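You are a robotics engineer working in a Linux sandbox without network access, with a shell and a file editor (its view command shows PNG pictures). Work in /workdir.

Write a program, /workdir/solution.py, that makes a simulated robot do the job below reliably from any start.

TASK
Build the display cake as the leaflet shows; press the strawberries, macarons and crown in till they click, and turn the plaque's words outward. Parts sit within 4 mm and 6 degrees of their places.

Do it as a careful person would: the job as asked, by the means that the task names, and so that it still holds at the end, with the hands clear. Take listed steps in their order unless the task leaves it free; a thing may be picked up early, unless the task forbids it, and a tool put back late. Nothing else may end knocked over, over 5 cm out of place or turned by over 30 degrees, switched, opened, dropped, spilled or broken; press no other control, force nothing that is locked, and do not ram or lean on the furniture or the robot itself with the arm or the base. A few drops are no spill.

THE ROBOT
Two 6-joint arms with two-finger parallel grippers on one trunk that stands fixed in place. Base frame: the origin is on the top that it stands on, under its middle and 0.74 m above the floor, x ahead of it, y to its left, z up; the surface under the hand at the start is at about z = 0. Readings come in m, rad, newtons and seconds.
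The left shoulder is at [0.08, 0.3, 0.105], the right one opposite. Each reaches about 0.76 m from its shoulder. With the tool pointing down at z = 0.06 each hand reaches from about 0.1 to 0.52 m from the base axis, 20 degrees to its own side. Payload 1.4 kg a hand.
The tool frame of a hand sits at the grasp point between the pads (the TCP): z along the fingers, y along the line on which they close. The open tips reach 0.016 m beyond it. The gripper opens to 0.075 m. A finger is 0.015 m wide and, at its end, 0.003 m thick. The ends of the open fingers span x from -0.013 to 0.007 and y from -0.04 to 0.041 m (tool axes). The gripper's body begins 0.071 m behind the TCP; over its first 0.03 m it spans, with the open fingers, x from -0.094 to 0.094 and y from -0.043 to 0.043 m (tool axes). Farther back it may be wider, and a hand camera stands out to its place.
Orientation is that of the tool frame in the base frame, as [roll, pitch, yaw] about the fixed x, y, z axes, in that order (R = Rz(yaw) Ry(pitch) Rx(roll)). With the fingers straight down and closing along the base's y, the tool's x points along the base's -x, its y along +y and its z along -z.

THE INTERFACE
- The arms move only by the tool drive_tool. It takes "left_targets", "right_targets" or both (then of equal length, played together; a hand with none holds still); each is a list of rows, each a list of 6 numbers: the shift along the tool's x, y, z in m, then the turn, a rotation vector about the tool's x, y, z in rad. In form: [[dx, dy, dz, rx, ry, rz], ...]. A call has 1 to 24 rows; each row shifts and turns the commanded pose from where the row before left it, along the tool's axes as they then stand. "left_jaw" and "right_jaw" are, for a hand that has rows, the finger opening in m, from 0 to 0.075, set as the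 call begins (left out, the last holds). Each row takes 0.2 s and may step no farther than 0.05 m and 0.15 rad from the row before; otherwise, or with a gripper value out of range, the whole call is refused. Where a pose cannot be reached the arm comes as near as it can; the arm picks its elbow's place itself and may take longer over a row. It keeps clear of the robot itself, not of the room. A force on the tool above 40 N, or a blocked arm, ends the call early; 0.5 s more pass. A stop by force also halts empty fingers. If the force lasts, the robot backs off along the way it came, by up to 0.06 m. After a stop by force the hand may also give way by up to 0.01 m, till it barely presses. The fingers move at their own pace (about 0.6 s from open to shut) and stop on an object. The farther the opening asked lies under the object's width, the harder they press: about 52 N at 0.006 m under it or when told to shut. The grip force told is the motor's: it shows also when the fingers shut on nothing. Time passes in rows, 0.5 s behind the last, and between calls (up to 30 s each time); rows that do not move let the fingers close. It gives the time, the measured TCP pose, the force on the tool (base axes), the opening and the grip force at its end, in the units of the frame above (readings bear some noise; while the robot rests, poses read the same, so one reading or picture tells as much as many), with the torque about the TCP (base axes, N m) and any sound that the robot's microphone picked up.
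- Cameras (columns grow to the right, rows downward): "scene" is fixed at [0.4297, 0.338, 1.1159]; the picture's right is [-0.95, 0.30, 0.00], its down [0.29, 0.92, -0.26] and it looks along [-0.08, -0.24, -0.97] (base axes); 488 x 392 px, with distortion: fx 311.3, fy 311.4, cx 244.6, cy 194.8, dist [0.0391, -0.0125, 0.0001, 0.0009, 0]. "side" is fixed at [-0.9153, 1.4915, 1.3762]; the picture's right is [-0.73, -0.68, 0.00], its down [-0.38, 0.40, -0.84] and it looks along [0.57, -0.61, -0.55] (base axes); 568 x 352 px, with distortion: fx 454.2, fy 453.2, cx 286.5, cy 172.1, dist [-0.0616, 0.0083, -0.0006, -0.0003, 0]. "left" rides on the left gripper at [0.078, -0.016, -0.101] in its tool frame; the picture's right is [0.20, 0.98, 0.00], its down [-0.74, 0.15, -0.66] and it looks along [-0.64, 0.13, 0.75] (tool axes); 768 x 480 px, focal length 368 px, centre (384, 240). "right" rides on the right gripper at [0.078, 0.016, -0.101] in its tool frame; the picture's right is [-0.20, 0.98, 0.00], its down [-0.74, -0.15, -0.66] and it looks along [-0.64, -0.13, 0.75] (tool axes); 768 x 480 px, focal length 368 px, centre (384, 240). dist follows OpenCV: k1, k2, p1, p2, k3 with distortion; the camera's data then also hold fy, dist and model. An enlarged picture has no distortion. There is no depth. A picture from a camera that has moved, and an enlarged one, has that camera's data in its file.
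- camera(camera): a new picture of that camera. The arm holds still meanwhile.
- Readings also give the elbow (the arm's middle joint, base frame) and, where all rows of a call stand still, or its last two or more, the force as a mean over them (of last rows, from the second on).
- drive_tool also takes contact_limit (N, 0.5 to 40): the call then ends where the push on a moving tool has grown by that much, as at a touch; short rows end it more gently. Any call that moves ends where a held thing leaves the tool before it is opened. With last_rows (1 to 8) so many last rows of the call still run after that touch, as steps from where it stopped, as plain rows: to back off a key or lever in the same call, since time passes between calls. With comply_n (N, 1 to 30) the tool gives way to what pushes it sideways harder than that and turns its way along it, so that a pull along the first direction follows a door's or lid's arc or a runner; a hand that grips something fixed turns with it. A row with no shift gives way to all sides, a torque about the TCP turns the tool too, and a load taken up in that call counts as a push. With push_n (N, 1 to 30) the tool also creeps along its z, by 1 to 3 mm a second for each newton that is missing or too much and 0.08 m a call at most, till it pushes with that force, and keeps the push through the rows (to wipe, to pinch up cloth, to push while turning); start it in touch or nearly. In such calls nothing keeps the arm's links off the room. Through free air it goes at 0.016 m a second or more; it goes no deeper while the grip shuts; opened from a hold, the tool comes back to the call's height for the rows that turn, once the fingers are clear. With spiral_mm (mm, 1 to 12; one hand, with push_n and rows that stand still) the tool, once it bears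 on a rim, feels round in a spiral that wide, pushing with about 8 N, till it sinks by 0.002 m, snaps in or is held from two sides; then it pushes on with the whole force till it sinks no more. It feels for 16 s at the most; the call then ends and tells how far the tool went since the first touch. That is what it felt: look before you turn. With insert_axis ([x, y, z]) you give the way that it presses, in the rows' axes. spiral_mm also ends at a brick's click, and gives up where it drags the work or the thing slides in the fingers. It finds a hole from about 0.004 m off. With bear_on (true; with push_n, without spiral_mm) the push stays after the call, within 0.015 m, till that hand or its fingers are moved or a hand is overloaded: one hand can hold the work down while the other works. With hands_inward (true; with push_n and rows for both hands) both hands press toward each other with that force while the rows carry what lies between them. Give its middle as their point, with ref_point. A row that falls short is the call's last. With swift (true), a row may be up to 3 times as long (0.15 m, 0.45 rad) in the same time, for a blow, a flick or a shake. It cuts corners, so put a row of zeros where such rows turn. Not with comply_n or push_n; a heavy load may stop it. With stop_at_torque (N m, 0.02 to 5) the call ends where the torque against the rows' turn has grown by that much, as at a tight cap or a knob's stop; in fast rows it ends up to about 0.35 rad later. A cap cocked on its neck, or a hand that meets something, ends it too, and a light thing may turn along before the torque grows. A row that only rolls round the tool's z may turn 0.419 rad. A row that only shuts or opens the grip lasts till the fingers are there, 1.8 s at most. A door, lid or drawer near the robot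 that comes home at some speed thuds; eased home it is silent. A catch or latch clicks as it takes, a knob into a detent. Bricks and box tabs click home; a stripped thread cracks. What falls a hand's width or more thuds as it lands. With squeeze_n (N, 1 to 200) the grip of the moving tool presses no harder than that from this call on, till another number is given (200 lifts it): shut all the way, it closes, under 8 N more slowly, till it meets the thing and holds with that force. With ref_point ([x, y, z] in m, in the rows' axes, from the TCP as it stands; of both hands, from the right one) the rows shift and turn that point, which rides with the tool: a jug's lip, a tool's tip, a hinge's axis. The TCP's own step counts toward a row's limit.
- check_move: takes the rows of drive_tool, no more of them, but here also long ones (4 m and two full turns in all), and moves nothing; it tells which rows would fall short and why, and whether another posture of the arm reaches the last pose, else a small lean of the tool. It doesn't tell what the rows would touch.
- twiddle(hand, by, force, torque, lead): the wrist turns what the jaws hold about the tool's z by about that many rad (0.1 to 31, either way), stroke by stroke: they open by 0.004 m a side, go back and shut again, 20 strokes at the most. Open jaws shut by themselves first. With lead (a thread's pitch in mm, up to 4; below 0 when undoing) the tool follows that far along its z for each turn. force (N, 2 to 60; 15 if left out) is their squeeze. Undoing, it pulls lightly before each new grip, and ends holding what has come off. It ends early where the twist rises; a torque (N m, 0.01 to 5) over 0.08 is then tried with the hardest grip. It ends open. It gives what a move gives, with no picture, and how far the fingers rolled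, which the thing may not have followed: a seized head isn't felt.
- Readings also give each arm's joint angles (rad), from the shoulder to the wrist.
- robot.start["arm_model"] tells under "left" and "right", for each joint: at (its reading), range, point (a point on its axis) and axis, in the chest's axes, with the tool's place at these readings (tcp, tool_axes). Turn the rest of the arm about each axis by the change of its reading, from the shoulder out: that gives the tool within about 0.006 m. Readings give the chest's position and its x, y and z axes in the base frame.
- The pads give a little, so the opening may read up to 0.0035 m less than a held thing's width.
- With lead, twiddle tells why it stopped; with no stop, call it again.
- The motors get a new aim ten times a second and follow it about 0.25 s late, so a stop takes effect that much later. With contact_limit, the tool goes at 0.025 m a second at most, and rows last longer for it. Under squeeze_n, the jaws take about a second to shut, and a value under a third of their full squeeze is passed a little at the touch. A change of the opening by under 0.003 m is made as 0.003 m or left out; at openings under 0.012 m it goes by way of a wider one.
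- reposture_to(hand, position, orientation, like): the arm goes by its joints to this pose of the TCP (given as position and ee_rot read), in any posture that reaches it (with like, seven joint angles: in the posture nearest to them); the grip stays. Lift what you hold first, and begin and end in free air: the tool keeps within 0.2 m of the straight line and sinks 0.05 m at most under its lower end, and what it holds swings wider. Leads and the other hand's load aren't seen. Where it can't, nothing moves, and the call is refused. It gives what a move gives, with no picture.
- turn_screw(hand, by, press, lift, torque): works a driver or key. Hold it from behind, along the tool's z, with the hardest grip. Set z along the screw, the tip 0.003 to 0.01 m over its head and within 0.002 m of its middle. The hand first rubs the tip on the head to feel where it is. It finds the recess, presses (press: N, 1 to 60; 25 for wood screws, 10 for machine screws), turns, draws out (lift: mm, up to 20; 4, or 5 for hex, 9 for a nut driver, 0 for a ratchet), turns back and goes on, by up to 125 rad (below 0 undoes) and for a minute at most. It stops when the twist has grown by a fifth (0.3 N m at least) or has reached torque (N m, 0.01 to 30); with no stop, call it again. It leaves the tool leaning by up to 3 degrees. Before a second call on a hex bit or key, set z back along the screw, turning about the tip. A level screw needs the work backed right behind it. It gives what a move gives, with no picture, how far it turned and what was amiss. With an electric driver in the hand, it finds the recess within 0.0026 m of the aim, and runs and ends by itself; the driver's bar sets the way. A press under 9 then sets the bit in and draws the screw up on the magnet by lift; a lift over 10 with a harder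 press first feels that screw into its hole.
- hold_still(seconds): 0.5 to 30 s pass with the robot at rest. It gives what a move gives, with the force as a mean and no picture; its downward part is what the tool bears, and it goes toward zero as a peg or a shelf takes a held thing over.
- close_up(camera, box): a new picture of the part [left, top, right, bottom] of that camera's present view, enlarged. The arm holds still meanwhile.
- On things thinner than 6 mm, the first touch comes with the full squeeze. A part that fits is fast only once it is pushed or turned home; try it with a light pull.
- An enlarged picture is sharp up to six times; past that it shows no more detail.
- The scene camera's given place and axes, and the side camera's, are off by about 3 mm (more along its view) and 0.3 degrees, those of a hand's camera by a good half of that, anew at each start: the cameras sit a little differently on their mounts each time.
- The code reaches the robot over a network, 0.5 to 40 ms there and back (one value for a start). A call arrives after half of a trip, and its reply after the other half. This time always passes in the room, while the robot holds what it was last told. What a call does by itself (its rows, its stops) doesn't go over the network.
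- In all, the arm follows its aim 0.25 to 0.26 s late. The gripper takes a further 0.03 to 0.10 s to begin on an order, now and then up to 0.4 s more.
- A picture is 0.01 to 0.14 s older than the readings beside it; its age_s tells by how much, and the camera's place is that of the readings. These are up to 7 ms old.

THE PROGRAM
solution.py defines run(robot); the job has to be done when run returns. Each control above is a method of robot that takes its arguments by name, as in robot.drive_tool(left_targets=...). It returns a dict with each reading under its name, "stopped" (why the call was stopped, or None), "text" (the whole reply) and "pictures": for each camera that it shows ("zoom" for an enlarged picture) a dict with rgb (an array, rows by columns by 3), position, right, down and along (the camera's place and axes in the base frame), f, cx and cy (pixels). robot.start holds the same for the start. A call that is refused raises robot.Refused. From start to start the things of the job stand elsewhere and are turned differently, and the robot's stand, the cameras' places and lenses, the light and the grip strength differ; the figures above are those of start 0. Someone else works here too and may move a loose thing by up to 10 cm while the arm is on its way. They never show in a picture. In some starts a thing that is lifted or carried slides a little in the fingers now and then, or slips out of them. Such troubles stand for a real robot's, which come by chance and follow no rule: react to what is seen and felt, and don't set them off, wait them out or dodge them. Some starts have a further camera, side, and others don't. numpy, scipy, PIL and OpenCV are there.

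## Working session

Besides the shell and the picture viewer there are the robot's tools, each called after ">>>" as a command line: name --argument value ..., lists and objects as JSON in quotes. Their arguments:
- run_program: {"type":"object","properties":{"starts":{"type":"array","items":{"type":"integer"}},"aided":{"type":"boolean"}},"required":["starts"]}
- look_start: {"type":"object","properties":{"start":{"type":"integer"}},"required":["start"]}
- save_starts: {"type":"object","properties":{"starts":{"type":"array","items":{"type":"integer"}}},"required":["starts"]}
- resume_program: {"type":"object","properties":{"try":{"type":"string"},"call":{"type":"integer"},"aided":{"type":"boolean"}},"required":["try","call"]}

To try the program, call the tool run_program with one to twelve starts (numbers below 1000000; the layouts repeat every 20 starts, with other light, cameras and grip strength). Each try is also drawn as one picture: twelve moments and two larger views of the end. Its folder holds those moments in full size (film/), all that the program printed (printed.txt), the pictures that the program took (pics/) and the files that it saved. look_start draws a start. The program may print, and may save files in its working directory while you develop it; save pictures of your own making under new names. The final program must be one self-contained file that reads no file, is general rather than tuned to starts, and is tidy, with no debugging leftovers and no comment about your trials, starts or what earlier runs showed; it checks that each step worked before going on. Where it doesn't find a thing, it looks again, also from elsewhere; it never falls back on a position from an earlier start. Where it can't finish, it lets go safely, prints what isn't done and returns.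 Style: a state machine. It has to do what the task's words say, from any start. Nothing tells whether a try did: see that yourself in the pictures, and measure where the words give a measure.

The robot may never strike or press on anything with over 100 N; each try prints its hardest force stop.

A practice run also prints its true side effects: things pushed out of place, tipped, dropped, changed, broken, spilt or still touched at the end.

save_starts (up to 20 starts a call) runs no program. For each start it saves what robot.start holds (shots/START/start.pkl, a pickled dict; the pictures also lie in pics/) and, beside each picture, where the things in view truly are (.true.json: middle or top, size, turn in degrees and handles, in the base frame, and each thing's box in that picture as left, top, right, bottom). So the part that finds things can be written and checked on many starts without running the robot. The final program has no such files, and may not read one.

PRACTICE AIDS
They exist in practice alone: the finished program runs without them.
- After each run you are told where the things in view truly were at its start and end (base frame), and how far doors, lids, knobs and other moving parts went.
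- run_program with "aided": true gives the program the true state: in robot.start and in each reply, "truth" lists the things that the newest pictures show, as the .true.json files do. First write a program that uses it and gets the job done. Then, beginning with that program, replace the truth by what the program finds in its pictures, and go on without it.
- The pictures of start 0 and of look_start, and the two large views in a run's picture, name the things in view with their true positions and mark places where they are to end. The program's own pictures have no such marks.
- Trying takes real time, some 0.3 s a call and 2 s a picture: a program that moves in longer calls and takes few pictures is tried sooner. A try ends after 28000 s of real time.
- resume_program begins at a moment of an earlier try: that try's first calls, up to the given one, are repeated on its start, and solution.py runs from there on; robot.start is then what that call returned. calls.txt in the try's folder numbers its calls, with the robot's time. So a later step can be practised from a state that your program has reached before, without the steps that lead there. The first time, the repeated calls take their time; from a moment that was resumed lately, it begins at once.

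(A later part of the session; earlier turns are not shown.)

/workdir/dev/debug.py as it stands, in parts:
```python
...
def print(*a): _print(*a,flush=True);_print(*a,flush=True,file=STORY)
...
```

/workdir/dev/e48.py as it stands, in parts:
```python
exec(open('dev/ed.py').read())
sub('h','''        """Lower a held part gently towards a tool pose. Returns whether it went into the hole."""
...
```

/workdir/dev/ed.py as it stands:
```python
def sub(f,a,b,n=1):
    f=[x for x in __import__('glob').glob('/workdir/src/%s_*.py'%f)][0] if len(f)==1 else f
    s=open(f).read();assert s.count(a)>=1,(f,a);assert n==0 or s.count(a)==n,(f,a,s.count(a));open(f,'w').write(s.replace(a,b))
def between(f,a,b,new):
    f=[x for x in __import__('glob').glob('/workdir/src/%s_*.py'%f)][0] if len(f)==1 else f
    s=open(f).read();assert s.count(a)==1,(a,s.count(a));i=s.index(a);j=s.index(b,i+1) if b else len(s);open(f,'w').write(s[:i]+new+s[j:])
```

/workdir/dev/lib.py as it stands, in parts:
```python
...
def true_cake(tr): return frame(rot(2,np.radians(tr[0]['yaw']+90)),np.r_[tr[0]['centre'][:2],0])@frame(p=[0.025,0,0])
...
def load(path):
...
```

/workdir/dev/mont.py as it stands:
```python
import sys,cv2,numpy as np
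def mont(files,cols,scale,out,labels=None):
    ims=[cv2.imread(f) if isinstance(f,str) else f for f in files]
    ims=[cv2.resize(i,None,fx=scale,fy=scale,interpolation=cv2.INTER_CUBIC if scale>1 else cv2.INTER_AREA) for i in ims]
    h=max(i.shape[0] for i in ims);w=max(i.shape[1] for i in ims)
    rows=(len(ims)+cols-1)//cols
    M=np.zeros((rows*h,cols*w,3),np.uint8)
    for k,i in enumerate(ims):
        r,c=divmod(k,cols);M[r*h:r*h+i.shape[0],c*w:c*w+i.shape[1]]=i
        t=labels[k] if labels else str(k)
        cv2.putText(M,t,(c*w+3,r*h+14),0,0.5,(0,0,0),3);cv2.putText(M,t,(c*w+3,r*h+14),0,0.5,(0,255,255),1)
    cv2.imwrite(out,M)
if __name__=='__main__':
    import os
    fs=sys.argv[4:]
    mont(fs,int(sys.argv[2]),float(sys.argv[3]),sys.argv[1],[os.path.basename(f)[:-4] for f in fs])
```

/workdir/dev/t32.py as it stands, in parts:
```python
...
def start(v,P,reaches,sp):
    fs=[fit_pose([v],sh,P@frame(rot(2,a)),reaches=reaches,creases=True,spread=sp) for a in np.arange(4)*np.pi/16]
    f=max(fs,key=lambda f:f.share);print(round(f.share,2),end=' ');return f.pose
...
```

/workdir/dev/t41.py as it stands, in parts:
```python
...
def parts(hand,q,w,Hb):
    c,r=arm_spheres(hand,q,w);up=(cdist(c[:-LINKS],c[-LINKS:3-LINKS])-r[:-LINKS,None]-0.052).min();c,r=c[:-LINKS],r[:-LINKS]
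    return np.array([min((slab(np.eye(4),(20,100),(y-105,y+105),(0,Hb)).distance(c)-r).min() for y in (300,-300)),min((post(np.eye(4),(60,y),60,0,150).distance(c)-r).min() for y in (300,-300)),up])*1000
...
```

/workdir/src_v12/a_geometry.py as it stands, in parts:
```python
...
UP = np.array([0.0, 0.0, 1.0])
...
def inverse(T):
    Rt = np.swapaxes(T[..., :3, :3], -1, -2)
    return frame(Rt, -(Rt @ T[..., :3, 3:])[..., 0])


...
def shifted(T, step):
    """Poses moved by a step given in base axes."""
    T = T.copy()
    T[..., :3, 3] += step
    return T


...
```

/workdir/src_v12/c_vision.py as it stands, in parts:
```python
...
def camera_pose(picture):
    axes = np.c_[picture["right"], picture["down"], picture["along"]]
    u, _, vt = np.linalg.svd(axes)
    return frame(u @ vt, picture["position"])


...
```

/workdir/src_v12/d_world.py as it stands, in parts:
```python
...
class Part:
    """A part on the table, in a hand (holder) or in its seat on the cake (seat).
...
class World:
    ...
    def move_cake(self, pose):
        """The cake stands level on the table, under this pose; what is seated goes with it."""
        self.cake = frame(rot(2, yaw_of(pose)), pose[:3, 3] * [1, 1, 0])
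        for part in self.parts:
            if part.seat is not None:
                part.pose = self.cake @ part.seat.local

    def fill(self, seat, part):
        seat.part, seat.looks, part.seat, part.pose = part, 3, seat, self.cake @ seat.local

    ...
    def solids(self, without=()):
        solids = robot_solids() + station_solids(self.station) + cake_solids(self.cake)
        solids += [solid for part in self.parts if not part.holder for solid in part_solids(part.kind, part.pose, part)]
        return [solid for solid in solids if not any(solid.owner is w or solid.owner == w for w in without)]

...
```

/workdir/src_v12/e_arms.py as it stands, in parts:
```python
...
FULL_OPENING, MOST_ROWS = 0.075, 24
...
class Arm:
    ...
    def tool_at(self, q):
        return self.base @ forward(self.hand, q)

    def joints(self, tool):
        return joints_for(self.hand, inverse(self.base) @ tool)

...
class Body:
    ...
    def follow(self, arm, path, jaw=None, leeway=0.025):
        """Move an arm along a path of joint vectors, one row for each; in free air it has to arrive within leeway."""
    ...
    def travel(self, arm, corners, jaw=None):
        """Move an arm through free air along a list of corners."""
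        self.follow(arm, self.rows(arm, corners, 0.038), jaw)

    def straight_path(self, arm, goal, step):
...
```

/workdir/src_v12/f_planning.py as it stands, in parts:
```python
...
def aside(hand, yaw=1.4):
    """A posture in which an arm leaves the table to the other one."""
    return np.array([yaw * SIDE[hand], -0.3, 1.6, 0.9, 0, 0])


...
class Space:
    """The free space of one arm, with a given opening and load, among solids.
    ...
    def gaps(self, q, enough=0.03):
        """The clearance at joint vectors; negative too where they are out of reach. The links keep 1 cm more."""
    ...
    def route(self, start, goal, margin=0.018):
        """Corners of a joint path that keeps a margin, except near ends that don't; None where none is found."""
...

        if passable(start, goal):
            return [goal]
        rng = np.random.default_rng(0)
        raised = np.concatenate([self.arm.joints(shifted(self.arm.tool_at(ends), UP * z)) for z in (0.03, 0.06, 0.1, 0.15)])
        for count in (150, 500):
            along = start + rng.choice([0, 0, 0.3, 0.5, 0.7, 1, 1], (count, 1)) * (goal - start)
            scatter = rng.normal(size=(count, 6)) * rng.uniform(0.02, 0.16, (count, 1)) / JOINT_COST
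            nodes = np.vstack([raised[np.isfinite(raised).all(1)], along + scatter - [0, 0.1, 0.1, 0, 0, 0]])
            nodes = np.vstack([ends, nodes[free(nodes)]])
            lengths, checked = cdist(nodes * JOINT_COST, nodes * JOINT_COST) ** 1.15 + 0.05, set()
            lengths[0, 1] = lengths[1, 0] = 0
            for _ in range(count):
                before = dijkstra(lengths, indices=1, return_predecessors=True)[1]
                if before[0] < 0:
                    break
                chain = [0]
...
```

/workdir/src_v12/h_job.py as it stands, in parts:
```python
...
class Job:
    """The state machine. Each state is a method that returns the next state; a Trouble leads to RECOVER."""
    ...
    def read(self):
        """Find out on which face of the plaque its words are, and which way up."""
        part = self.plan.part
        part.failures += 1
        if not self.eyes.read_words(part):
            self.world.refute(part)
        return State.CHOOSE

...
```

>>> run_program --starts '[3000,3001,3002,3003,3004,3005,3006,3007,3008,3009]'

```text
start 3000: the program ran to its end; ended at 970 s after 1061 calls; force stops 0; side effects: none; picture: runs/032_start3000/film.png
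truly, at the start (base frame, m): display cake middle [0.334, 0.028, 0.039], turned -97.0 degrees; cake pillar middle [0.529, -0.27, 0.009], turned 85.0 degrees; cake pillar middle [0.429, -0.25, 0.046], turned -112.0 degrees; cake pillar middle [0.391, -0.392, 0.046], turned 78.0 degrees; cake pillar middle [0.374, -0.239, 0.046], turned -36.0 degrees; upper tier middle [0.259, -0.208, 0.051], turned -57.0 degrees; model candle middle [0.362, -0.322, 0.039], turned -94.0 degrees; model candle middle [0.319, -0.366, 0.039], turned -94.0 degrees; model candle middle [0.267, -0.315, 0.039], turned -94.0 degrees; model candle middle [0.224, -0.359, 0.039], turned -94.0 degrees; greeting plaque middle [0.312, 0.372, 0.03], turned -94.0 degrees; model strawberry middle [0.275, 0.383, 0.023], turned -105.0 degrees; model macaron middle [0.469, 0.374, 0.025], turned -84.0 degrees; model strawberry middle [0.21, 0.339, 0.014], turned -156.0 degrees; model macaron middle [0.39, 0.156, 0.018], turned -130.0 degrees; model strawberry middle [0.3, 0.295, 0.024], turned -151.0 degrees
truly, at the end (base frame, m): display cake middle [0.335, 0.028, 0.039], turned -97.0 degrees; cake pillar middle [0.333, 0.002, 0.104], turned -120.0 degrees; cake pillar middle [0.383, -0.003, 0.104], turned 135.0 degrees; cake pillar middle [0.339, 0.053, 0.104], turned -33.0 degrees; upper tier middle [0.361, 0.026, 0.172], turned -6.0 degrees; model candle middle [0.389, 0.049, 0.213], turned -51.0 degrees; model candle middle [0.339, 0.054, 0.213], turned -57.0 degrees; model candle middle [0.384, -0.002, 0.213], turned -88.0 degrees; model candle middle [0.333, 0.003, 0.213], turned -92.0 degrees; greeting plaque middle [0.22, 0.041, 0.028], turned -98.0 degrees; model strawberry middle [0.3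, -0.023, 0.091], turned 159.0 degrees; model macaron middle [0.351, -0.052, 0.084], turned -166.0 degrees; model strawberry middle [0.313, 0.085, 0.091], turned 45.0 degrees; model macaron middle [0.437, 0.015, 0.084], turned -40.0 degrees; model strawberry middle [0.421, 0.072, 0.091], turned 61.0 degrees; model macaron middle [0.37, 0.101, 0.084], turned 75.0 degrees
The cake is built.

start 3001: the program ran to its end; ended at 1098 s after 1098 calls; force stops 0; side effects: none; picture: runs/032_start3001/film.png
truly, at the start (base frame, m): display cake middle [0.303, 0.026, 0.039], turned -86.0 degrees; cake pillar middle [0.446, -0.2, 0.046], turned -43.0 degrees; cake pillar middle [0.41, -0.407, 0.036], turned -113.0 degrees; cake pillar middle [0.351, -0.18, 0.046], turned 119.0 degrees; cake pillar middle [0.521, -0.374, 0.012], turned 112.0 degrees; upper tier middle [0.248, -0.232, 0.051], turned 42.0 degrees; model candle middle [0.349, -0.323, 0.039], turned -86.0 degrees; model candle middle [0.312, -0.372, 0.039], turned -86.0 degrees; model candle middle [0.254, -0.328, 0.039], turned -86.0 degrees; model candle middle [0.217, -0.378, 0.039], turned -86.0 degrees; greeting plaque middle [0.207, 0.358, 0.03], turned -86.0 degrees; model strawberry middle [0.243, 0.465, 0.013], turned -138.0 degrees; model macaron middle [0.392, 0.465, 0.015], turned -173.0 degrees; model strawberry middle [0.208, 0.466, 0.014], turned 31.0 degrees; model macaron middle [0.238, 0.189, 0.025], turned -23.0 degrees; model strawberry middle [0.277, 0.431, 0.024], turned 148.0 degrees
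truly, at the end (base frame, m): display cake middle [0.304, 0.025, 0.039], turned -86.0 degrees; cake pillar middle [0.306, -0.001, 0.104], turned -101.0 degrees; cake pillar middle [0.358, 0.003, 0.104], turned -178.0 degrees; cake pillar middle [0.302, 0.05, 0.104], turned -58.0 degrees; upper tier middle [0.33, 0.028, 0.172], turned 4.0 degrees; model candle middle [0.303, 0.051, 0.213], turned -46.0 degrees; model candle middle [0.357, 0.004, 0.213], turned -40.0 degrees; model candle middle [0.353, 0.054, 0.213], turned -69.0 degrees; model candle middle [0.306, 0.0, 0.213], turned -61.0 degrees; greeting plaque middle [0.188, 0.018, 0.028], turned -86.0 degrees; model strawberry middle [0.272, 0.078, 0.091], turned -179.0 degrees; model macaron middle [0.407, 0.032, 0.084], turned 66.0 degrees; model strawberry middle [0.388, -0.023, 0.091], turned 49.0 degrees; model macaron middle [0.253, 0.022, 0.084], turned -76.0 degrees; model strawberry middle [0.38, 0.085, 0.091], turned 114.0 degrees; model macaron middle [0.324, 0.104, 0.084], turned 69.0 degrees
The cake is built.

start 3002: the program ran to its end; ended at 1038 s after 1083 calls; force stops 0; side effects: none; picture: runs/032_start3002/film.png
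truly, at the start (base frame, m): display cake middle [0.303, 0.096, 0.039], turned -82.0 degrees; cake pillar middle [0.396, -0.213, 0.046], turned 99.0 degrees; cake pillar middle [0.398, -0.155, 0.046], turned -10.0 degrees; cake pillar middle [0.283, -0.291, 0.046], turned -34.0 degrees; cake pillar middle [0.45, -0.335, 0.036], turned 12.0 degrees; upper tier middle [0.277, -0.118, 0.051], turned -84.0 degrees; model candle middle [0.358, -0.249, 0.039], turned -90.0 degrees; model candle middle [0.318, -0.296, 0.039], turned -90.0 degrees; model candle middle [0.263, -0.25, 0.039], turned -90.0 degrees; model candle middle [0.223, -0.297, 0.039], turned -90.0 degrees; greeting plaque middle [0.253, 0.438, 0.03], turned -90.0 degrees; model strawberry middle [0.204, 0.508, 0.023], turned 112.0 degrees; model macaron middle [0.459, 0.495, 0.023], turned -23.0 degrees; model strawberry middle [0.302, 0.536, 0.013], turned -23.0 degrees; model macaron middle [0.428, 0.422, 0.027], turned -90.0 degrees; model strawberry middle [0.299, 0.474, 0.023], turned 31.0 degrees
truly, at the end (base frame, m): display cake middle [0.303, 0.096, 0.039], turned -82.0 degrees; cake pillar middle [0.307, 0.071, 0.104], turned 99.0 degrees; cake pillar middle [0.358, 0.079, 0.104], turned -21.0 degrees; cake pillar middle [0.3, 0.122, 0.104], turned 56.0 degrees; cake pillar middle [0.351, 0.129, 0.104], turned 119.0 degrees; upper tier middle [0.329, 0.101, 0.172], turned -81.0 degrees; model candle middle [0.3, 0.122, 0.213], turned -43.0 degrees; model candle middle [0.358, 0.08, 0.213], turned -48.0 degrees; model candle middle [0.308, 0.072, 0.213], turned -87.0 degrees; model candle middle [0.353, 0.129, 0.213], turned -29.0 degrees; greeting plaque middle [0.188, 0.08, 0.028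], turned -82.0 degrees; model strawberry middle [0.375, 0.162, 0.091], turned 133.0 degrees; model macaron middle [0.253, 0.089, 0.084], turned -144.0 degrees; model strawberry middle [0.268, 0.146, 0.091], turned 118.0 degrees; model macaron middle [0.318, 0.176, 0.084], turned -152.0 degrees; model strawberry middle [0.391, 0.054, 0.091], turned 168.0 degrees
pick: the left hand has met something
The cake is built.

start 3003: the program ran to its end; ended at 1079 s after 1164 calls; force stops 0; side effects: none; picture: runs/032_start3003/film.png
truly, at the start (base frame, m): display cake middle [0.368, -0.019, 0.039], turned -83.0 degrees; cake pillar middle [0.53, -0.272, 0.046], turned 62.0 degrees; cake pillar middle [0.484, -0.413, 0.046], turned 9.0 degrees; cake pillar middle [0.485, -0.357, 0.046], turned 79.0 degrees; cake pillar middle [0.399, -0.382, 0.046], turned 124.0 degrees; upper tier middle [0.357, -0.267, 0.051], turned -83.0 degrees; model candle middle [0.429, -0.362, 0.039], turned -83.0 degrees; model candle middle [0.395, -0.413, 0.039], turned -83.0 degrees; model candle middle [0.335, -0.373, 0.039], turned -83.0 degrees; model candle middle [0.301, -0.425, 0.039], turned -83.0 degrees; greeting plaque middle [0.248, 0.312, 0.03], turned -83.0 degrees; model strawberry middle [0.25, 0.237, 0.024], turned -52.0 degrees; model macaron middle [0.405, 0.429, 0.013], turned -30.0 degrees; model strawberry middle [0.308, 0.358, 0.024], turned 38.0 degrees; model macaron middle [0.424, 0.315, 0.027], turned -83.0 degrees; model strawberry middle [0.153, 0.148, 0.013], turned 163.0 degrees
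truly, at the end (base frame, m): display cake middle [0.368, -0.019, 0.039], turned -83.0 degrees; cake pillar middle [0.417, 0.013, 0.104], turned 96.0 degrees; cake pillar middle [0.423, -0.038, 0.104], turned 80.0 degrees; cake pillar middle [0.372, -0.044, 0.104], turned 104.0 degrees; cake pillar middle [0.366, 0.007, 0.104], turned -167.0 degrees; upper tier middle [0.394, -0.014, 0.172], turned 7.0 degrees; model candle middle [0.423, -0.036, 0.213], turned 54.0 degrees; model candle middle [0.416, 0.014, 0.213], turned -88.0 degrees; model candle middle [0.366, 0.008, 0.213], turned -92.0 degrees; model candle middle [0.372, -0.042, 0.213], turned -86.0 degrees; greeting plaque middle [0.253, -0.033, 0.028], turned -83.0 degrees; model strawberry middle [0.454, -0.063, 0.091], turned -54.0 degrees; model macaron middle [0.317, -0.025, 0.084], turned 123.0 degrees; model strawberry middle [0.442, 0.045, 0.091], turned 133.0 degrees; model macaron middle [0.47, -0.007, 0.084], turned -44.0 degrees; model strawberry middle [0.346, -0.076, 0.091], turned 148.0 degrees
pick: the macaron isn't where it was
pick: the macaron isn't where it was
pick: the macaron isn't where it was
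The cake is built.

start 3004: the program ran to its end; ended at 1121 s after 1096 calls; force stops 0; side effects: none; picture: runs/032_start3004/film.png
truly, at the start (base frame, m): display cake middle [0.326, 0.118, 0.039], turned -85.0 degrees; cake pillar middle [0.427, -0.278, 0.046], turned 85.0 degrees; cake pillar middle [0.375, -0.258, 0.046], turned 57.0 degrees; cake pillar middle [0.484, -0.16, 0.046], turned 1.0 degrees; cake pillar middle [0.37, -0.323, 0.036], turned 17.0 degrees; upper tier middle [0.347, -0.115, 0.051], turned 122.0 degrees; model candle middle [0.378, -0.227, 0.039], turned -85.0 degrees; model candle middle [0.343, -0.278, 0.039], turned -85.0 degrees; model candle middle [0.283, -0.236, 0.039], turned -85.0 degrees; model candle middle [0.248, -0.286, 0.039], turned -85.0 degrees; greeting plaque middle [0.215, 0.449, 0.03], turned -85.0 degrees; model strawberry middle [0.188, 0.469, 0.023], turned -18.0 degrees; model macaron middle [0.413, 0.516, 0.025], turned -108.0 degrees; model strawberry middle [0.27, 0.465, 0.023], turned 16.0 degrees; model macaron middle [0.348, 0.438, 0.025], turned -178.0 degrees; model strawberry middle [0.25, 0.569, 0.014], turned 111.0 degrees
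truly, at the end (base frame, m): display cake middle [0.326, 0.118, 0.039], turned -85.0 degrees; cake pillar middle [0.329, 0.093, 0.104], turned 75.0 degrees; cake pillar middle [0.375, 0.148, 0.104], turned 74.0 degrees; cake pillar middle [0.379, 0.097, 0.104], turned -13.0 degrees; cake pillar middle [0.324, 0.143, 0.104], turned 41.0 degrees; upper tier middle [0.351, 0.12, 0.172], turned -175.0 degrees; model candle middle [0.374, 0.147, 0.213], turned -76.0 degrees; model candle middle [0.378, 0.098, 0.213], turned -29.0 degrees; model candle middle [0.324, 0.144, 0.213], turned -61.0 degrees; model candle middle [0.327, 0.093, 0.213], turned -81.0 degrees; greeting plaque middle [0.21, 0.107, 0.028], turned -85.0 degrees; model strawberry middle [0.293, 0.169, 0.091], turned 173.0 degrees; model macaron middle [0.359, 0.043, 0.084], turned -137.0 degrees; model strawberry middle [0.411, 0.071, 0.091], turned -23.0 degrees; model macaron middle [0.429, 0.127, 0.084], turned 125.0 degrees; model strawberry middle [0.303, 0.061, 0.091], turned 79.0 degrees
The cake is built.

start 3005: the program ran to its end; ended at 1000 s after 1104 calls; force stops 0; side effects: none; picture: runs/032_start3005/film.png
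truly, at the start (base frame, m): display cake middle [0.348, 0.034, 0.039], turned -95.0 degrees; cake pillar middle [0.385, -0.386, 0.046], turned -115.0 degrees; cake pillar middle [0.25, -0.416, 0.036], turned -68.0 degrees; cake pillar middle [0.433, -0.103, 0.014], turned -176.0 degrees; cake pillar middle [0.371, -0.423, 0.036], turned 167.0 degrees; upper tier middle [0.292, -0.205, 0.051], turned 97.0 degrees; model candle middle [0.348, -0.334, 0.039], turned -94.0 degrees; model candle middle [0.305, -0.378, 0.039], turned -94.0 degrees; model candle middle [0.253, -0.328, 0.039], turned -94.0 degrees; model candle middle [0.21, -0.372, 0.039], turned -94.0 degrees; greeting plaque middle [0.294, 0.359, 0.03], turned -94.0 degrees; model strawberry middle [0.204, 0.265, 0.014], turned -143.0 degrees; model macaron middle [0.473, 0.446, 0.013], turned -157.0 degrees; model strawberry middle [0.347, 0.297, 0.024], turned -7.0 degrees; model macaron middle [0.468, 0.33, 0.027], turned -94.0 degrees; model strawberry middle [0.322, 0.473, 0.013], turned 102.0 degrees
truly, at the end (base frame, m): display cake middle [0.348, 0.034, 0.039], turned -95.0 degrees; cake pillar middle [0.346, 0.009, 0.104], turned -108.0 degrees; cake pillar middle [0.397, 0.004, 0.104], turned -12.0 degrees; cake pillar middle [0.401, 0.055, 0.104], turned -78.0 degrees; cake pillar middle [0.35, 0.059, 0.104], turned -63.0 degrees; upper tier middle [0.373, 0.033, 0.172], turned 175.0 degrees; model candle middle [0.401, 0.056, 0.213], turned -46.0 degrees; model candle middle [0.35, 0.06, 0.213], turned -58.0 degrees; model candle middle [0.396, 0.005, 0.213], turned -78.0 degrees; model candle middle [0.346, 0.01, 0.213], turned 16.0 degrees; greeting plaque middle [0.232, 0.044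, 0.028], turned -95.0 degrees; model strawberry middle [0.432, 0.082, 0.091], turned -167.0 degrees; model macaron middle [0.45, 0.026, 0.084], turned 54.0 degrees; model strawberry middle [0.424, -0.026, 0.091], turned 90.0 degrees; model macaron middle [0.367, -0.045, 0.084], turned -114.0 degrees; model strawberry middle [0.315, -0.018, 0.091], turned -21.0 degrees
The cake is built.

start 3006: the program ran to its end; ended at 973 s after 1033 calls; force stops 0; side effects: none; picture: runs/032_start3006/film.png
truly, at the start (base frame, m): display cake middle [0.364, -0.109, 0.039], turned -80.0 degrees; cake pillar middle [0.421, -0.238, 0.016], turned 176.0 degrees; cake pillar middle [0.503, -0.264, 0.046], turned 46.0 degrees; cake pillar middle [0.445, -0.528, 0.046], turned -82.0 degrees; cake pillar middle [0.443, -0.305, 0.046], turned -11.0 degrees; upper tier middle [0.34, -0.366, 0.051], turned -87.0 degrees; model candle middle [0.435, -0.459, 0.039], turned -83.0 degrees; model candle middle [0.4, -0.51, 0.039], turned -83.0 degrees; model candle middle [0.34, -0.47, 0.039], turned -83.0 degrees; model candle middle [0.306, -0.521, 0.039], turned -83.0 degrees; greeting plaque middle [0.254, 0.213, 0.03], turned -83.0 degrees; model strawberry middle [0.218, 0.319, 0.014], turned 172.0 degrees; model macaron middle [0.395, 0.273, 0.025], turned -169.0 degrees; model strawberry middle [0.18, 0.131, 0.013], turned 147.0 degrees; model macaron middle [0.387, 0.21, 0.025], turned -83.0 degrees; model strawberry middle [0.358, 0.143, 0.034], turned -83.0 degrees
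truly, at the end (base frame, m): display cake middle [0.364, -0.109, 0.039], turned -80.0 degrees; cake pillar middle [0.36, -0.084, 0.104], turned -115.0 degrees; cake pillar middle [0.419, -0.126, 0.104], turned 55.0 degrees; cake pillar middle [0.411, -0.076, 0.104], turned -40.0 degrees; cake pillar middle [0.368, -0.134, 0.104], turned -22.0 degrees; upper tier middle [0.39, -0.105, 0.172], turned 9.0 degrees; model candle middle [0.419, -0.125, 0.213], turned -33.0 degrees; model candle middle [0.411, -0.075, 0.213], turned -35.0 degrees; model candle middle [0.361, -0.083, 0.213], turned -50.0 degrees; model candle middle [0.369, -0.133, 0.213], turned -37.0 degrees; greeting plaque middle [0.25, -0.129, 0.028], turned -81.0 degrees; model strawberry middle [0.434, -0.042, 0.091], turned -95.0 degrees; model macaron middle [0.465, -0.092, 0.084], turned 170.0 degrees; model strawberry middle [0.453, -0.149, 0.091], turned -123.0 degrees; model macaron middle [0.314, -0.118, 0.084], turned 160.0 degrees; model strawberry middle [0.327, -0.06, 0.091], turned -38.0 degrees
The cake is built.

start 3007: the program ran to its end; ended at 1105 s after 1148 calls; force stops 0; side effects: none; picture: runs/032_start3007/film.png
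truly, at the start (base frame, m): display cake middle [0.368, -0.01, 0.039], turned -84.0 degrees; cake pillar middle [0.403, -0.452, 0.036], turned -81.0 degrees; cake pillar middle [0.584, -0.343, 0.012], turned -82.0 degrees; cake pillar middle [0.45, -0.256, 0.046], turned 39.0 degrees; cake pillar middle [0.478, -0.437, 0.036], turned 113.0 degrees; upper tier middle [0.303, -0.234, 0.051], turned 153.0 degrees; model candle middle [0.421, -0.355, 0.039], turned -84.0 degrees; model candle middle [0.386, -0.405, 0.039], turned -84.0 degrees; model candle middle [0.327, -0.364, 0.039], turned -84.0 degrees; greeting plaque middle [0.256, 0.32, 0.03], turned -84.0 degrees; model strawberry middle [0.23, 0.182, 0.023], turned -26.0 degrees; model macaron middle [0.425, 0.383, 0.027], turned -84.0 degrees; model strawberry middle [0.136, 0.166, 0.013], turned -163.0 degrees; model macaron middle [0.369, 0.285, 0.023], turned -86.0 degrees; model strawberry middle [0.3, 0.243, 0.024], turned 17.0 degrees; model macaron middle [0.462, 0.262, 0.025], turned -31.0 degrees
truly, at the end (base frame, m): display cake middle [0.315, -0.016, 0.039], turned -84.0 degrees; cake pillar middle [0.318, -0.041, 0.104], turned 37.0 degrees; cake pillar middle [0.313, 0.009, 0.104], turned 55.0 degrees; cake pillar middle [0.365, 0.014, 0.104], turned 127.0 degrees; cake pillar middle [0.369, -0.037, 0.104], turned -158.0 degrees; upper tier middle [0.341, -0.013, 0.172], turned 95.0 degrees; model candle middle [0.368, -0.036, 0.213], turned -31.0 degrees; model candle middle [0.313, 0.01, 0.213], turned -44.0 degrees; model candle middle [0.364, 0.014, 0.213], turned -47.0 degrees; model candle middle [0.318, -0.041, 0.213], turned -47.0 degrees; greeting plaque middle [0.2, -0.027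, 0.028], turned -84.0 degrees; model strawberry middle [0.401, -0.063, 0.091], turned 123.0 degrees; model macaron middle [0.349, -0.09, 0.084], turned -65.0 degrees; model strawberry middle [0.292, -0.073, 0.091], turned -178.0 degrees; model macaron middle [0.418, -0.006, 0.084], turned -107.0 degrees; model strawberry middle [0.39, 0.046, 0.091], turned 136.0 degrees
calibrate: the cake was moved
The cake is built.

start 3008: the program ran to its end; ended at 1010 s after 1108 calls; force stops 0; side effects: none; picture: runs/032_start3008/film.png
truly, at the start (base frame, m): display cake middle [0.328, -0.108, 0.039], turned -96.0 degrees; cake pillar middle [0.483, -0.324, 0.009], turned -89.0 degrees; cake pillar middle [0.393, -0.36, 0.046], turned 71.0 degrees; cake pillar middle [0.326, -0.51, 0.046], turned 83.0 degrees; cake pillar middle [0.426, -0.559, 0.036], turned 98.0 degrees; upper tier middle [0.271, -0.341, 0.051], turned -129.0 degrees; model candle middle [0.311, -0.456, 0.039], turned -96.0 degrees; model candle middle [0.267, -0.498, 0.039], turned -96.0 degrees; model candle middle [0.217, -0.446, 0.039], turned -96.0 degrees; model candle middle [0.172, -0.488, 0.039], turned -96.0 degrees; greeting plaque middle [0.285, 0.239, 0.03], turned -96.0 degrees; model strawberry middle [0.259, 0.287, 0.024], turned 26.0 degrees; model macaron middle [0.438, 0.316, 0.013], turned -48.0 degrees; model strawberry middle [0.303, 0.349, 0.014], turned 1.0 degrees; model macaron middle [0.432, 0.019, 0.018], turned 176.0 degrees; model strawberry middle [0.358, 0.351, 0.013], turned 41.0 degrees
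truly, at the end (base frame, m): display cake middle [0.328, -0.107, 0.039], turned -96.0 degrees; cake pillar middle [0.331, -0.081, 0.104], turned 74.0 degrees; cake pillar middle [0.377, -0.138, 0.104], turned 129.0 degrees; cake pillar middle [0.325, -0.132, 0.104], turned 142.0 degrees; cake pillar middle [0.381, -0.087, 0.104], turned -161.0 degrees; upper tier middle [0.354, -0.11, 0.172], turned -96.0 degrees; model candle middle [0.331, -0.082, 0.213], turned -56.0 degrees; model candle middle [0.377, -0.138, 0.213], turned -54.0 degrees; model candle middle [0.381, -0.088, 0.213], turned -62.0 degrees; model candle middle [0.326, -0.133, 0.213], turned -47.0 degrees; greeting plaque middle [0.212, -0.095, 0.028], turned -96.0 degrees; model strawberry middle [0.413, -0.061, 0.091], turned 118.0 degrees; model macaron middle [0.277, -0.101, 0.084], turned 131.0 degrees; model strawberry middle [0.305, -0.05, 0.091], turned 103.0 degrees; model macaron middle [0.345, -0.186, 0.084], turned -144.0 degrees; model strawberry middle [0.294, -0.158, 0.091], turned 132.0 degrees
The cake is built.

start 3009: the program ran to its end; ended at 1051 s after 1076 calls; force stops 0; side effects: none; picture: runs/032_start3009/film.png
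truly, at the start (base frame, m): display cake middle [0.306, -0.018, 0.039], turned -93.0 degrees; cake pillar middle [0.383, -0.193, 0.046], turned -48.0 degrees; cake pillar middle [0.353, -0.411, 0.046], turned -44.0 degrees; cake pillar middle [0.382, -0.352, 0.046], turned 122.0 degrees; cake pillar middle [0.276, -0.474, 0.009], turned -2.0 degrees; upper tier middle [0.26, -0.223, 0.051], turned -172.0 degrees; model candle middle [0.326, -0.353, 0.039], turned -93.0 degrees; greeting plaque middle [0.259, 0.339, 0.03], turned -93.0 degrees; model strawberry middle [0.168, 0.3, 0.014], turned 74.0 degrees; model macaron middle [0.458, 0.407, 0.025], turned -145.0 degrees; model strawberry middle [0.316, 0.444, 0.013], turned -66.0 degrees; model macaron middle [0.372, 0.35, 0.025], turned -76.0 degrees; model strawberry middle [0.343, 0.286, 0.024], turned 150.0 degrees; model macaron middle [0.45, 0.234, 0.023], turned -80.0 degrees; model strawberry middle [0.297, 0.199, 0.024], turned 66.0 degrees; model macaron middle [0.449, 0.164, 0.025], turned 159.0 degrees
truly, at the end (base frame, m): display cake middle [0.306, -0.018, 0.039], turned -93.0 degrees; cake pillar middle [0.359, 0.005, 0.104], turned -123.0 degrees; cake pillar middle [0.308, 0.008, 0.104], turned 155.0 degrees; cake pillar middle [0.305, -0.043, 0.104], turned 119.0 degrees; cake pillar middle [0.356, -0.046, 0.104], turned -139.0 degrees; upper tier middle [0.331, -0.019, 0.172], turned 177.0 degrees; model candle middle [0.308, 0.008, 0.213], turned -54.0 degrees; model candle middle [0.355, -0.046, 0.213], turned -44.0 degrees; model candle middle [0.358, 0.006, 0.213], turned -86.0 degrees; model candle middle [0.304, -0.042, 0.213], turned 26.0 degrees; greeting plaque middle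 [0.19, -0.011, 0.028], turned -93.0 degrees; model strawberry middle [0.389, 0.032, 0.091], turned 163.0 degrees; model macaron middle [0.336, 0.058, 0.084], turned 161.0 degrees; model strawberry middle [0.28, 0.038, 0.091], turned 171.0 degrees; model macaron middle [0.255, -0.015, 0.084], turned -42.0 degrees; model strawberry middle [0.383, -0.077, 0.091], turned 88.0 degrees
The cake is built.
```

```bash
cd /workdir; cat dev/ends.py; python3 dev/ends.py 32
```

```text
import sys,glob,json,re,cv2,numpy as np
rows=[]
for d in sorted(glob.glob('runs/%03d_start*'%int(sys.argv[1]))):
    fs=sorted(glob.glob(d+'/pics/*_zoom.json'),key=lambda f:int(re.findall(r'(\d+)_zoom',f)[0]))
    def z(f):
        j=json.load(open(f));j=j.get('camera',j) if isinstance(j.get('camera'),dict) else j
        return j['position'][2]
    top=[f for f in fs if z(f)>0.9][-1];hand=[f for f in fs if z(f)<0.7][-1]
    ims=[]
    for f in(top,hand):
        im=cv2.imread(f[:-4]+'png');h,w=im.shape[:2];s=min(h,w);im=im[(h-s)//2:(h+s)//2,(w-s)//2:(w+s)//2]
        ims.append(cv2.resize(im,(300,300),interpolation=cv2.INTER_AREA))
    im=np.vstack(ims);cv2.putText(im,d.split('start')[1],(5,22),0,0.7,(255,0,0),2);rows.append(im)
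n=(len(rows)+1)//2
while len(rows)<2*n: rows.append(rows[0]*0)
cv2.imwrite('view/a.png',np.vstack([np.hstack(rows[:n]),np.hstack(rows[n:])]))
```

View /workdir/view/a.png

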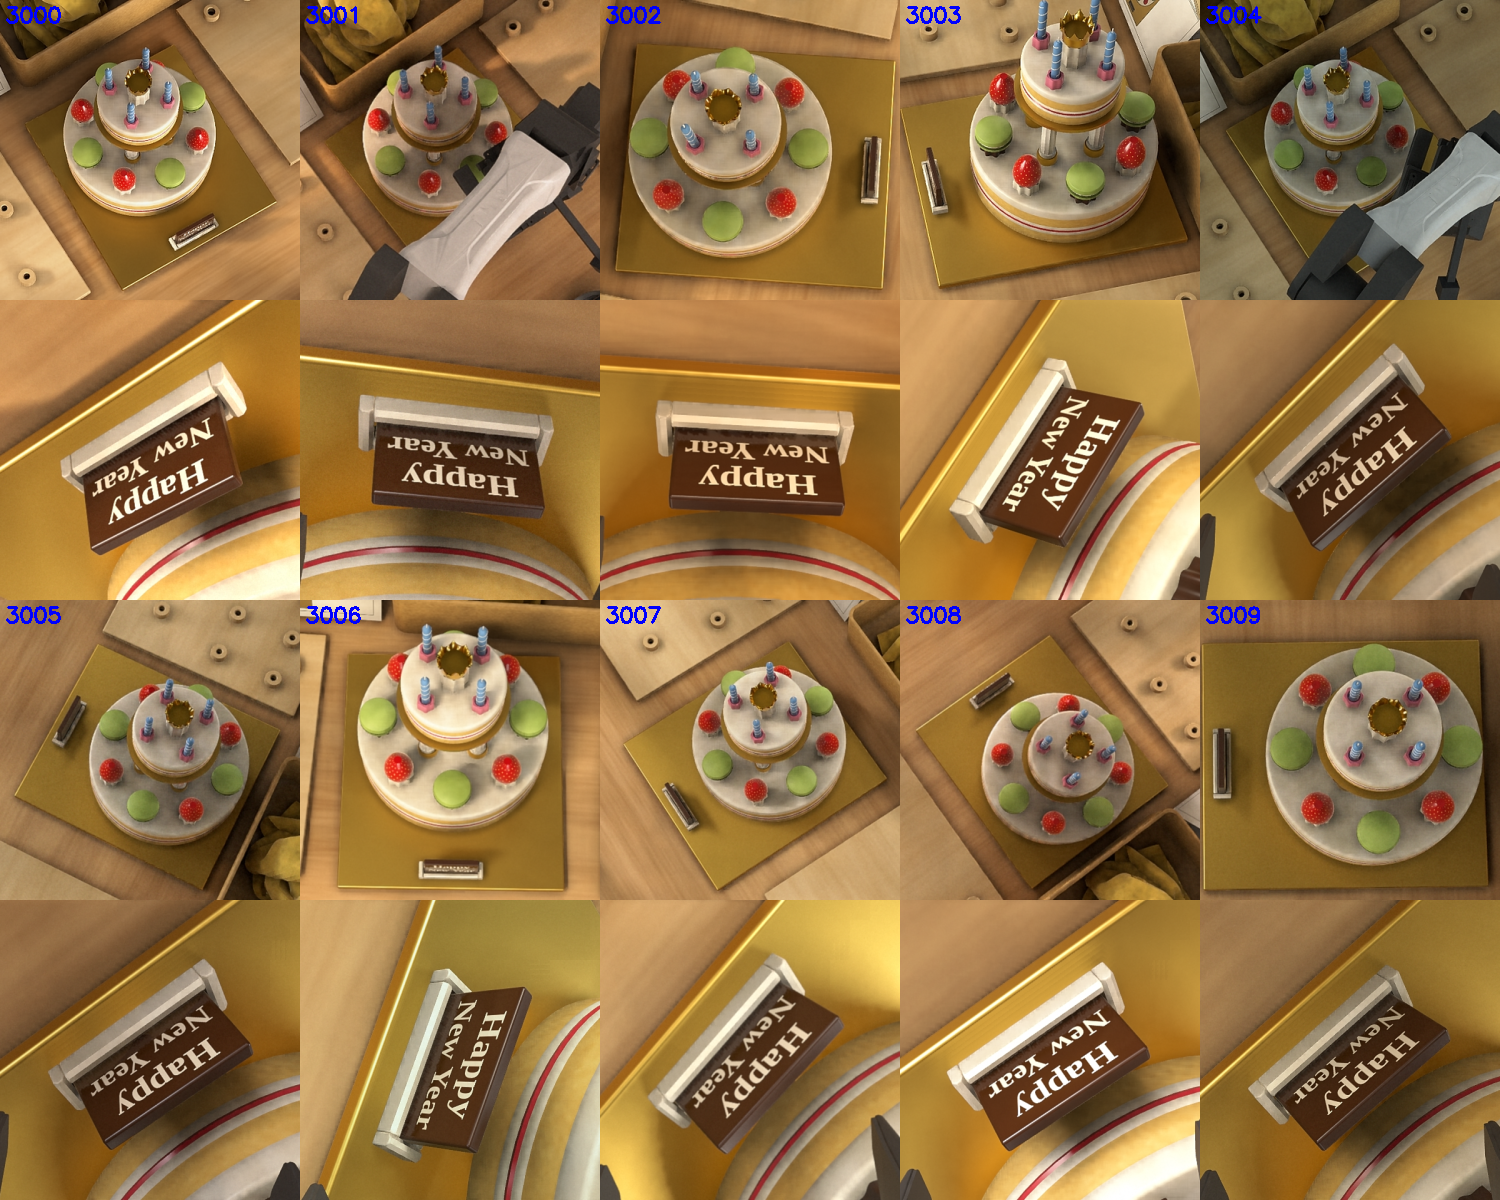

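```bash
cd /workdir && ls runs/032_start3001/film | tail -5; tail -22 runs/032_start3001/calls.txt | cut -c1-110; python3 - <<'EOF'
import cv2,glob,numpy as np
ims=[]
for s in (3001,3004):
    fs=sorted(glob.glob('runs/032_start%d/film/*.png'%s))
    ims.append(np.hstack([cv2.resize(cv2.imread(f),(600,440)) for f in fs[-2:]]))
cv2.imwrite('view/a.png',np.vstack(ims))
EOF
```

```text
07_513s.png
08_670s.png
09_834s.png
10_978s.png
11_1098s.png
1077 1024.1 s drive_tool
1078 1024.2 s check_move
1079 1026.7 s drive_tool
1080 1026.7 s check_move
1081 1027.4 s drive_tool
1082 1028.3 s drive_tool
1083 1029.2 s drive_tool
1084 1029.3 s check_move
1085 1030.0 s drive_tool
1086 1030.9 s drive_tool
1087 1030.9 s check_move
1088 1032.4 s drive_tool
1089 1032.5 s check_move
1090 1036.3 s drive_tool
1091 1036.3 s close_up
1092 1066.3 s close_up
1093 1066.3 s close_up
1094 1066.4 s close_up
1095 1090.3 s check_move
1096 1095.6 s drive_tool
1097 1095.6 s check_move
1098 1097.8 s drive_tool
```

View /workdir/view/a.png

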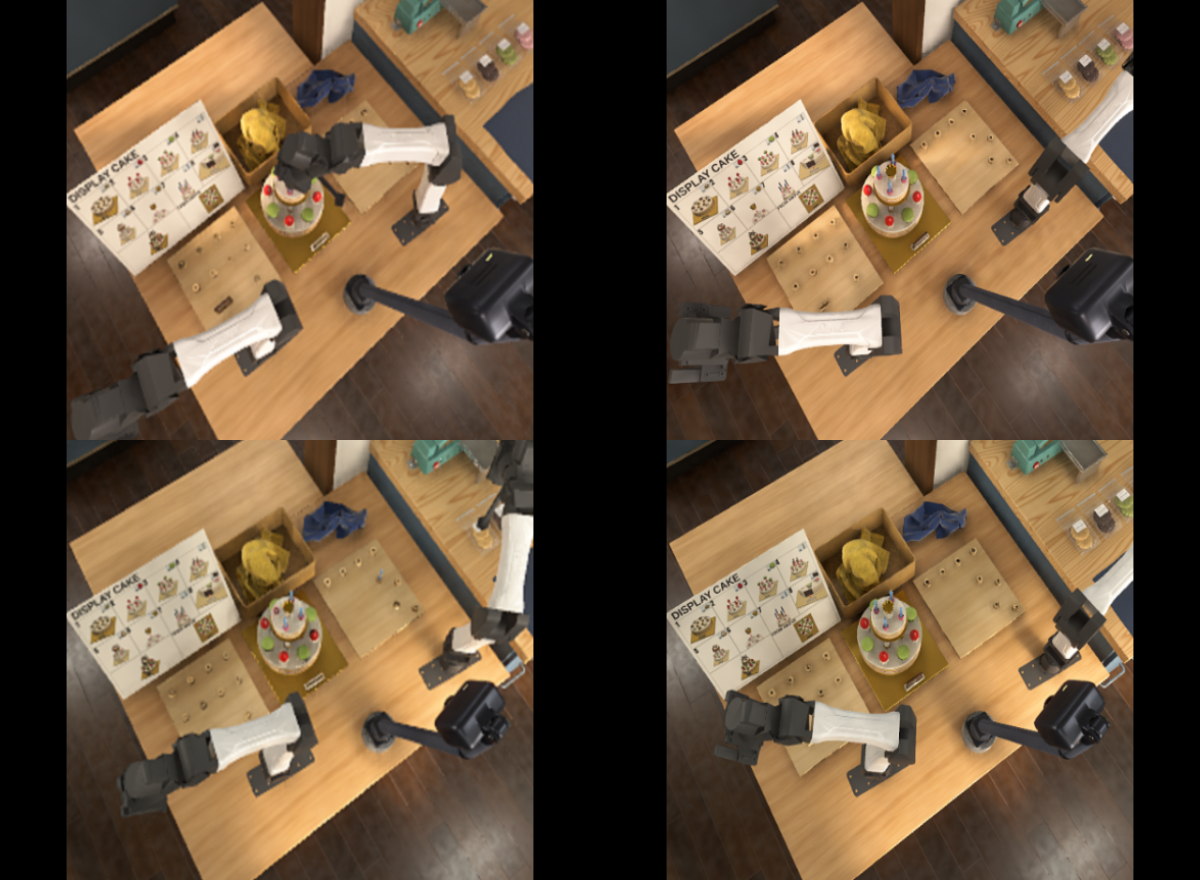

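```bash
cd /workdir && sed -n '/^class Arm/,/    def sight/p' src/e_arms.py | head -110; ls shots | head -30 | tr '\n' ' '; ls runs/032_start3001/pics | sort -n | tail -14 | tr '\n' ' '
```

```text
class Arm:
    """One arm: its readings, the errors of those readings, and what it holds.

    errors: six joint offsets, a shift and a tilt of the base, and a shift and a turn of the camera on its mount.
    Joint vectors are those of the links (reading plus error) unless they are named read or command.
    The command lies beyond the reading by a lead, against friction, and by a sag; doubt tells how ill it is known.
    aim is where the command would take the links in free air; while touching, moves begin from there.
    retreat is the pose to which the tool can go straight back while it is among things.
    setbacks are the joint vectors of plans that went wrong, each with whether it was barred.
    """

    def __init__(self, hand, start):
        self.hand = hand
        self.forget_errors()
        self.read_mount = inverse(read_tool(start, hand)) @ camera_pose(start["pictures"][hand])
        self.read = self.command = read_joints(start, hand)
        self.lead, self.sag, self.heading, self.doubt = np.zeros(6), np.zeros(6), np.zeros(6), 0.0
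        self.width, self.setbacks = FULL_OPENING, []
        self.white, self.part, self.hold, self.touching, self.retreat = None, None, None, False, None
        self.update(start)
        self.aim = self.q

    def forget_errors(self):
        self.errors, self.base, self.sightings, self.calibrated = np.zeros(17), np.eye(4), [], False

    def update(self, reply):
        angles, from_pose = read_joints(reply, self.hand), joints_for(self.hand, read_tool(reply, self.hand))
        self.read = 0.7 * angles + 0.3 * from_pose if np.all(np.abs(from_pose - angles) < 0.01) else angles
        self.width = reply[self.hand + "_grip_width"]

    def bent(self, read, heading):
        return read + COMPLIANCE * gravity_torques(self.hand, read) - BACKLASH * heading

    @property
    def q(self):
        return self.bent(self.read, self.heading) + self.errors[:6]

    @property
    def origin(self):
        return self.aim if self.touching else self.q

    @property
    def tool(self):
        return self.tool_at(self.q)

    @property
    def mount(self):
        return nudged(self.read_mount, self.errors[11:])

    @property
    def camera(self):
        return self.tool @ self.mount

    def tool_at(self, q):
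        return self.base @ forward(self.hand, q)

    def joints(self, tool):
        return joints_for(self.hand, inverse(self.base) @ tool)

    def room(self, q):
        """How far (rad) joint vectors are from the limits, and from bringing the wrist over the base's axis."""
        wrist = apply(link_frames(self.hand, np.nan_to_num(q))[2], [WRIST_LINK, 0, 0]) - arm_base(self.hand)
        radius = wrist[..., 0] * np.cos(q[..., 0]) + wrist[..., 1] * np.sin(q[..., 0])
        return np.fmin(joint_room(q - self.errors[:6]), 4 * (radius - 0.04))

    def spheres(self, q, opening, load=None):
        centres, radii = arm_spheres(self.hand, q, opening, load)
        return apply(self.base, centres), radii

    def load(self):
        return None if self.part is None else part_spheres(self.part.kind, self.hold)

    def sight(self, view, fit, pose):
0 1 10 11 12 13 14 15 16 17 18 19 2 3 4 5 6 7 8 9 1122_zoom.json 1122_zoom.png 1125_left.json 1125_left.png 1126_zoom.json 1126_zoom.png 1147_zoom.json 1147_zoom.png 1148_zoom.json 1148_zoom.png 1149_zoom.json 1149_zoom.png 1150_zoom.json 1150_zoom.png 
```

```bash
cd /workdir && cat > dev/e49.py <<'EOF'
exec(open('dev/ed.py').read())
sub('e','''    setbacks are the joint vectors of plans that went wrong, each with whether it was barred.
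''','''    setbacks are the joint vectors of plans that went wrong, each with whether it was barred.
    trail holds the joint vectors of the last way through free air, by which the arm can go back.
''')
sub('e','''        self.width, self.setbacks = FULL_OPENING, []
''','''        self.width, self.setbacks, self.trail = FULL_OPENING, [], np.zeros((0, 6))
''')
sub('e','''        self.follow(arm, self.rows(arm, corners, 0.038), jaw)
''','''        arm.trail = self.rows(arm, corners, 0.038)
        self.follow(arm, arm.trail, jaw)
''')
sub('f','''            nodes = np.vstack([raised[np.isfinite(raised).all(1)], along + scatter''','''            nodes = np.vstack([raised[np.isfinite(raised).all(1)], self.arm.trail, along + scatter''')
EOF
python3 dev/e49.py; awk 'length>130{print FILENAME": "FNR}' src/*.py
cat > dev/t65.py <<'EOF'
exec(open('dev/lib.py').read())
import json,re
ST=pickle.load(open('dev/stations.pkl','rb'))
class R: pass
for s,c,yaw in ((3001,(0.304,0.025),-86),(3004,(0.326,0.118),-85),(3002,(0.303,0.096),-82),(3007,(0.315,-0.016),-84),(3009,(0.306,-0.018),-93)):
    r=R();r.start=pickle.load(open('shots/%d/start.pkl'%(s%20),'rb'));job=Job(r);w=job.world;w.station=ST[s%20]
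    w.move_cake(true_cake([dict(yaw=yaw,centre=c)]))
    for seat in w.seats: w.parts.append(Part(seat.kind,None));w.fill(seat,w.parts[-1])
    js=[json.load(open(f)) for f in sorted(glob.glob('runs/032_start%d/pics/*_zoom.json'%s),key=lambda f:int(re.findall(r'(\d+)_zoom',f)[0]))]
    js=[j for j in js if j['position'][2]<0.7][-2:]
    arm,o=job.body.arms['left'],job.body.arms['right'];o.read=aside('right')
    q0,q1=[arm.joints(camera_pose(j)@inverse(arm.mount)) for j in js]
    q0=arm.joints(shifted(arm.tool_at(q0),UP*0.022));arm.read=q0
    sp=Space(arm,w.solids(),FULL_OPENING,None,o);t=time.time();route=sp.route(arm.q,q1);print(s,q1.round(2),'gap',sp.gaps(q1).round(3),'there',route and len(route),round(time.time()-t,1))
    if not route: continue
    rows=job.body.rows(arm,route,0.038);arm.read=q1
    for trail in (np.zeros((0,6)),rows):
        arm.trail=trail;out=[]
        for m in(0.03,0.012):
            t=time.time();route=sp.route(arm.q,aside('left'),m);out.append((m,route and len(route),round(time.time()-t,1)))
        print('   ',len(trail),out)
EOF
OMP_NUM_THREADS=1 timeout 550 python3 dev/t65.py
```

```text
3001 [-1.22  0.18  1.7   1.3   0.29 -1.26] gap 0.03 there 1 0.0
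    0 [(0.03, None, 5.1), (0.012, None, 4.3)]
    16 [(0.03, None, 5.7), (0.012, None, 4.8)]
3004 [-1.19  0.13  1.89  1.23  0.45 -0.42] gap 0.019 there 1 0.0
    0 [(0.03, None, 6.0), (0.012, None, 4.9)]
    10 [(0.03, None, 6.0), (0.012, None, 5.0)]
3002 [-1.19 -0.06  1.93  1.24  0.28 -1.18] gap 0.03 there 1 0.0
    0 [(0.03, None, 5.0), (0.012, None, 4.3)]
    2 [(0.03, None, 5.3), (0.012, None, 4.2)]
3007 [-1.39  0.96  0.69  1.93  0.47 -0.65] gap -1.0 there 1 0.0
    0 [(0.03, None, 2.0), (0.012, None, 1.9)]
    14 [(0.03, None, 3.5), (0.012, None, 3.1)]
3009 [-1.36  0.86  0.88  1.74  0.39 -0.63] gap -1.0 there 2 0.4
    0 [(0.03, None, 3.2), (0.012, None, 2.7)]
    18 [(0.03, 4, 0.8), (0.012, 4, 0.6)]
```

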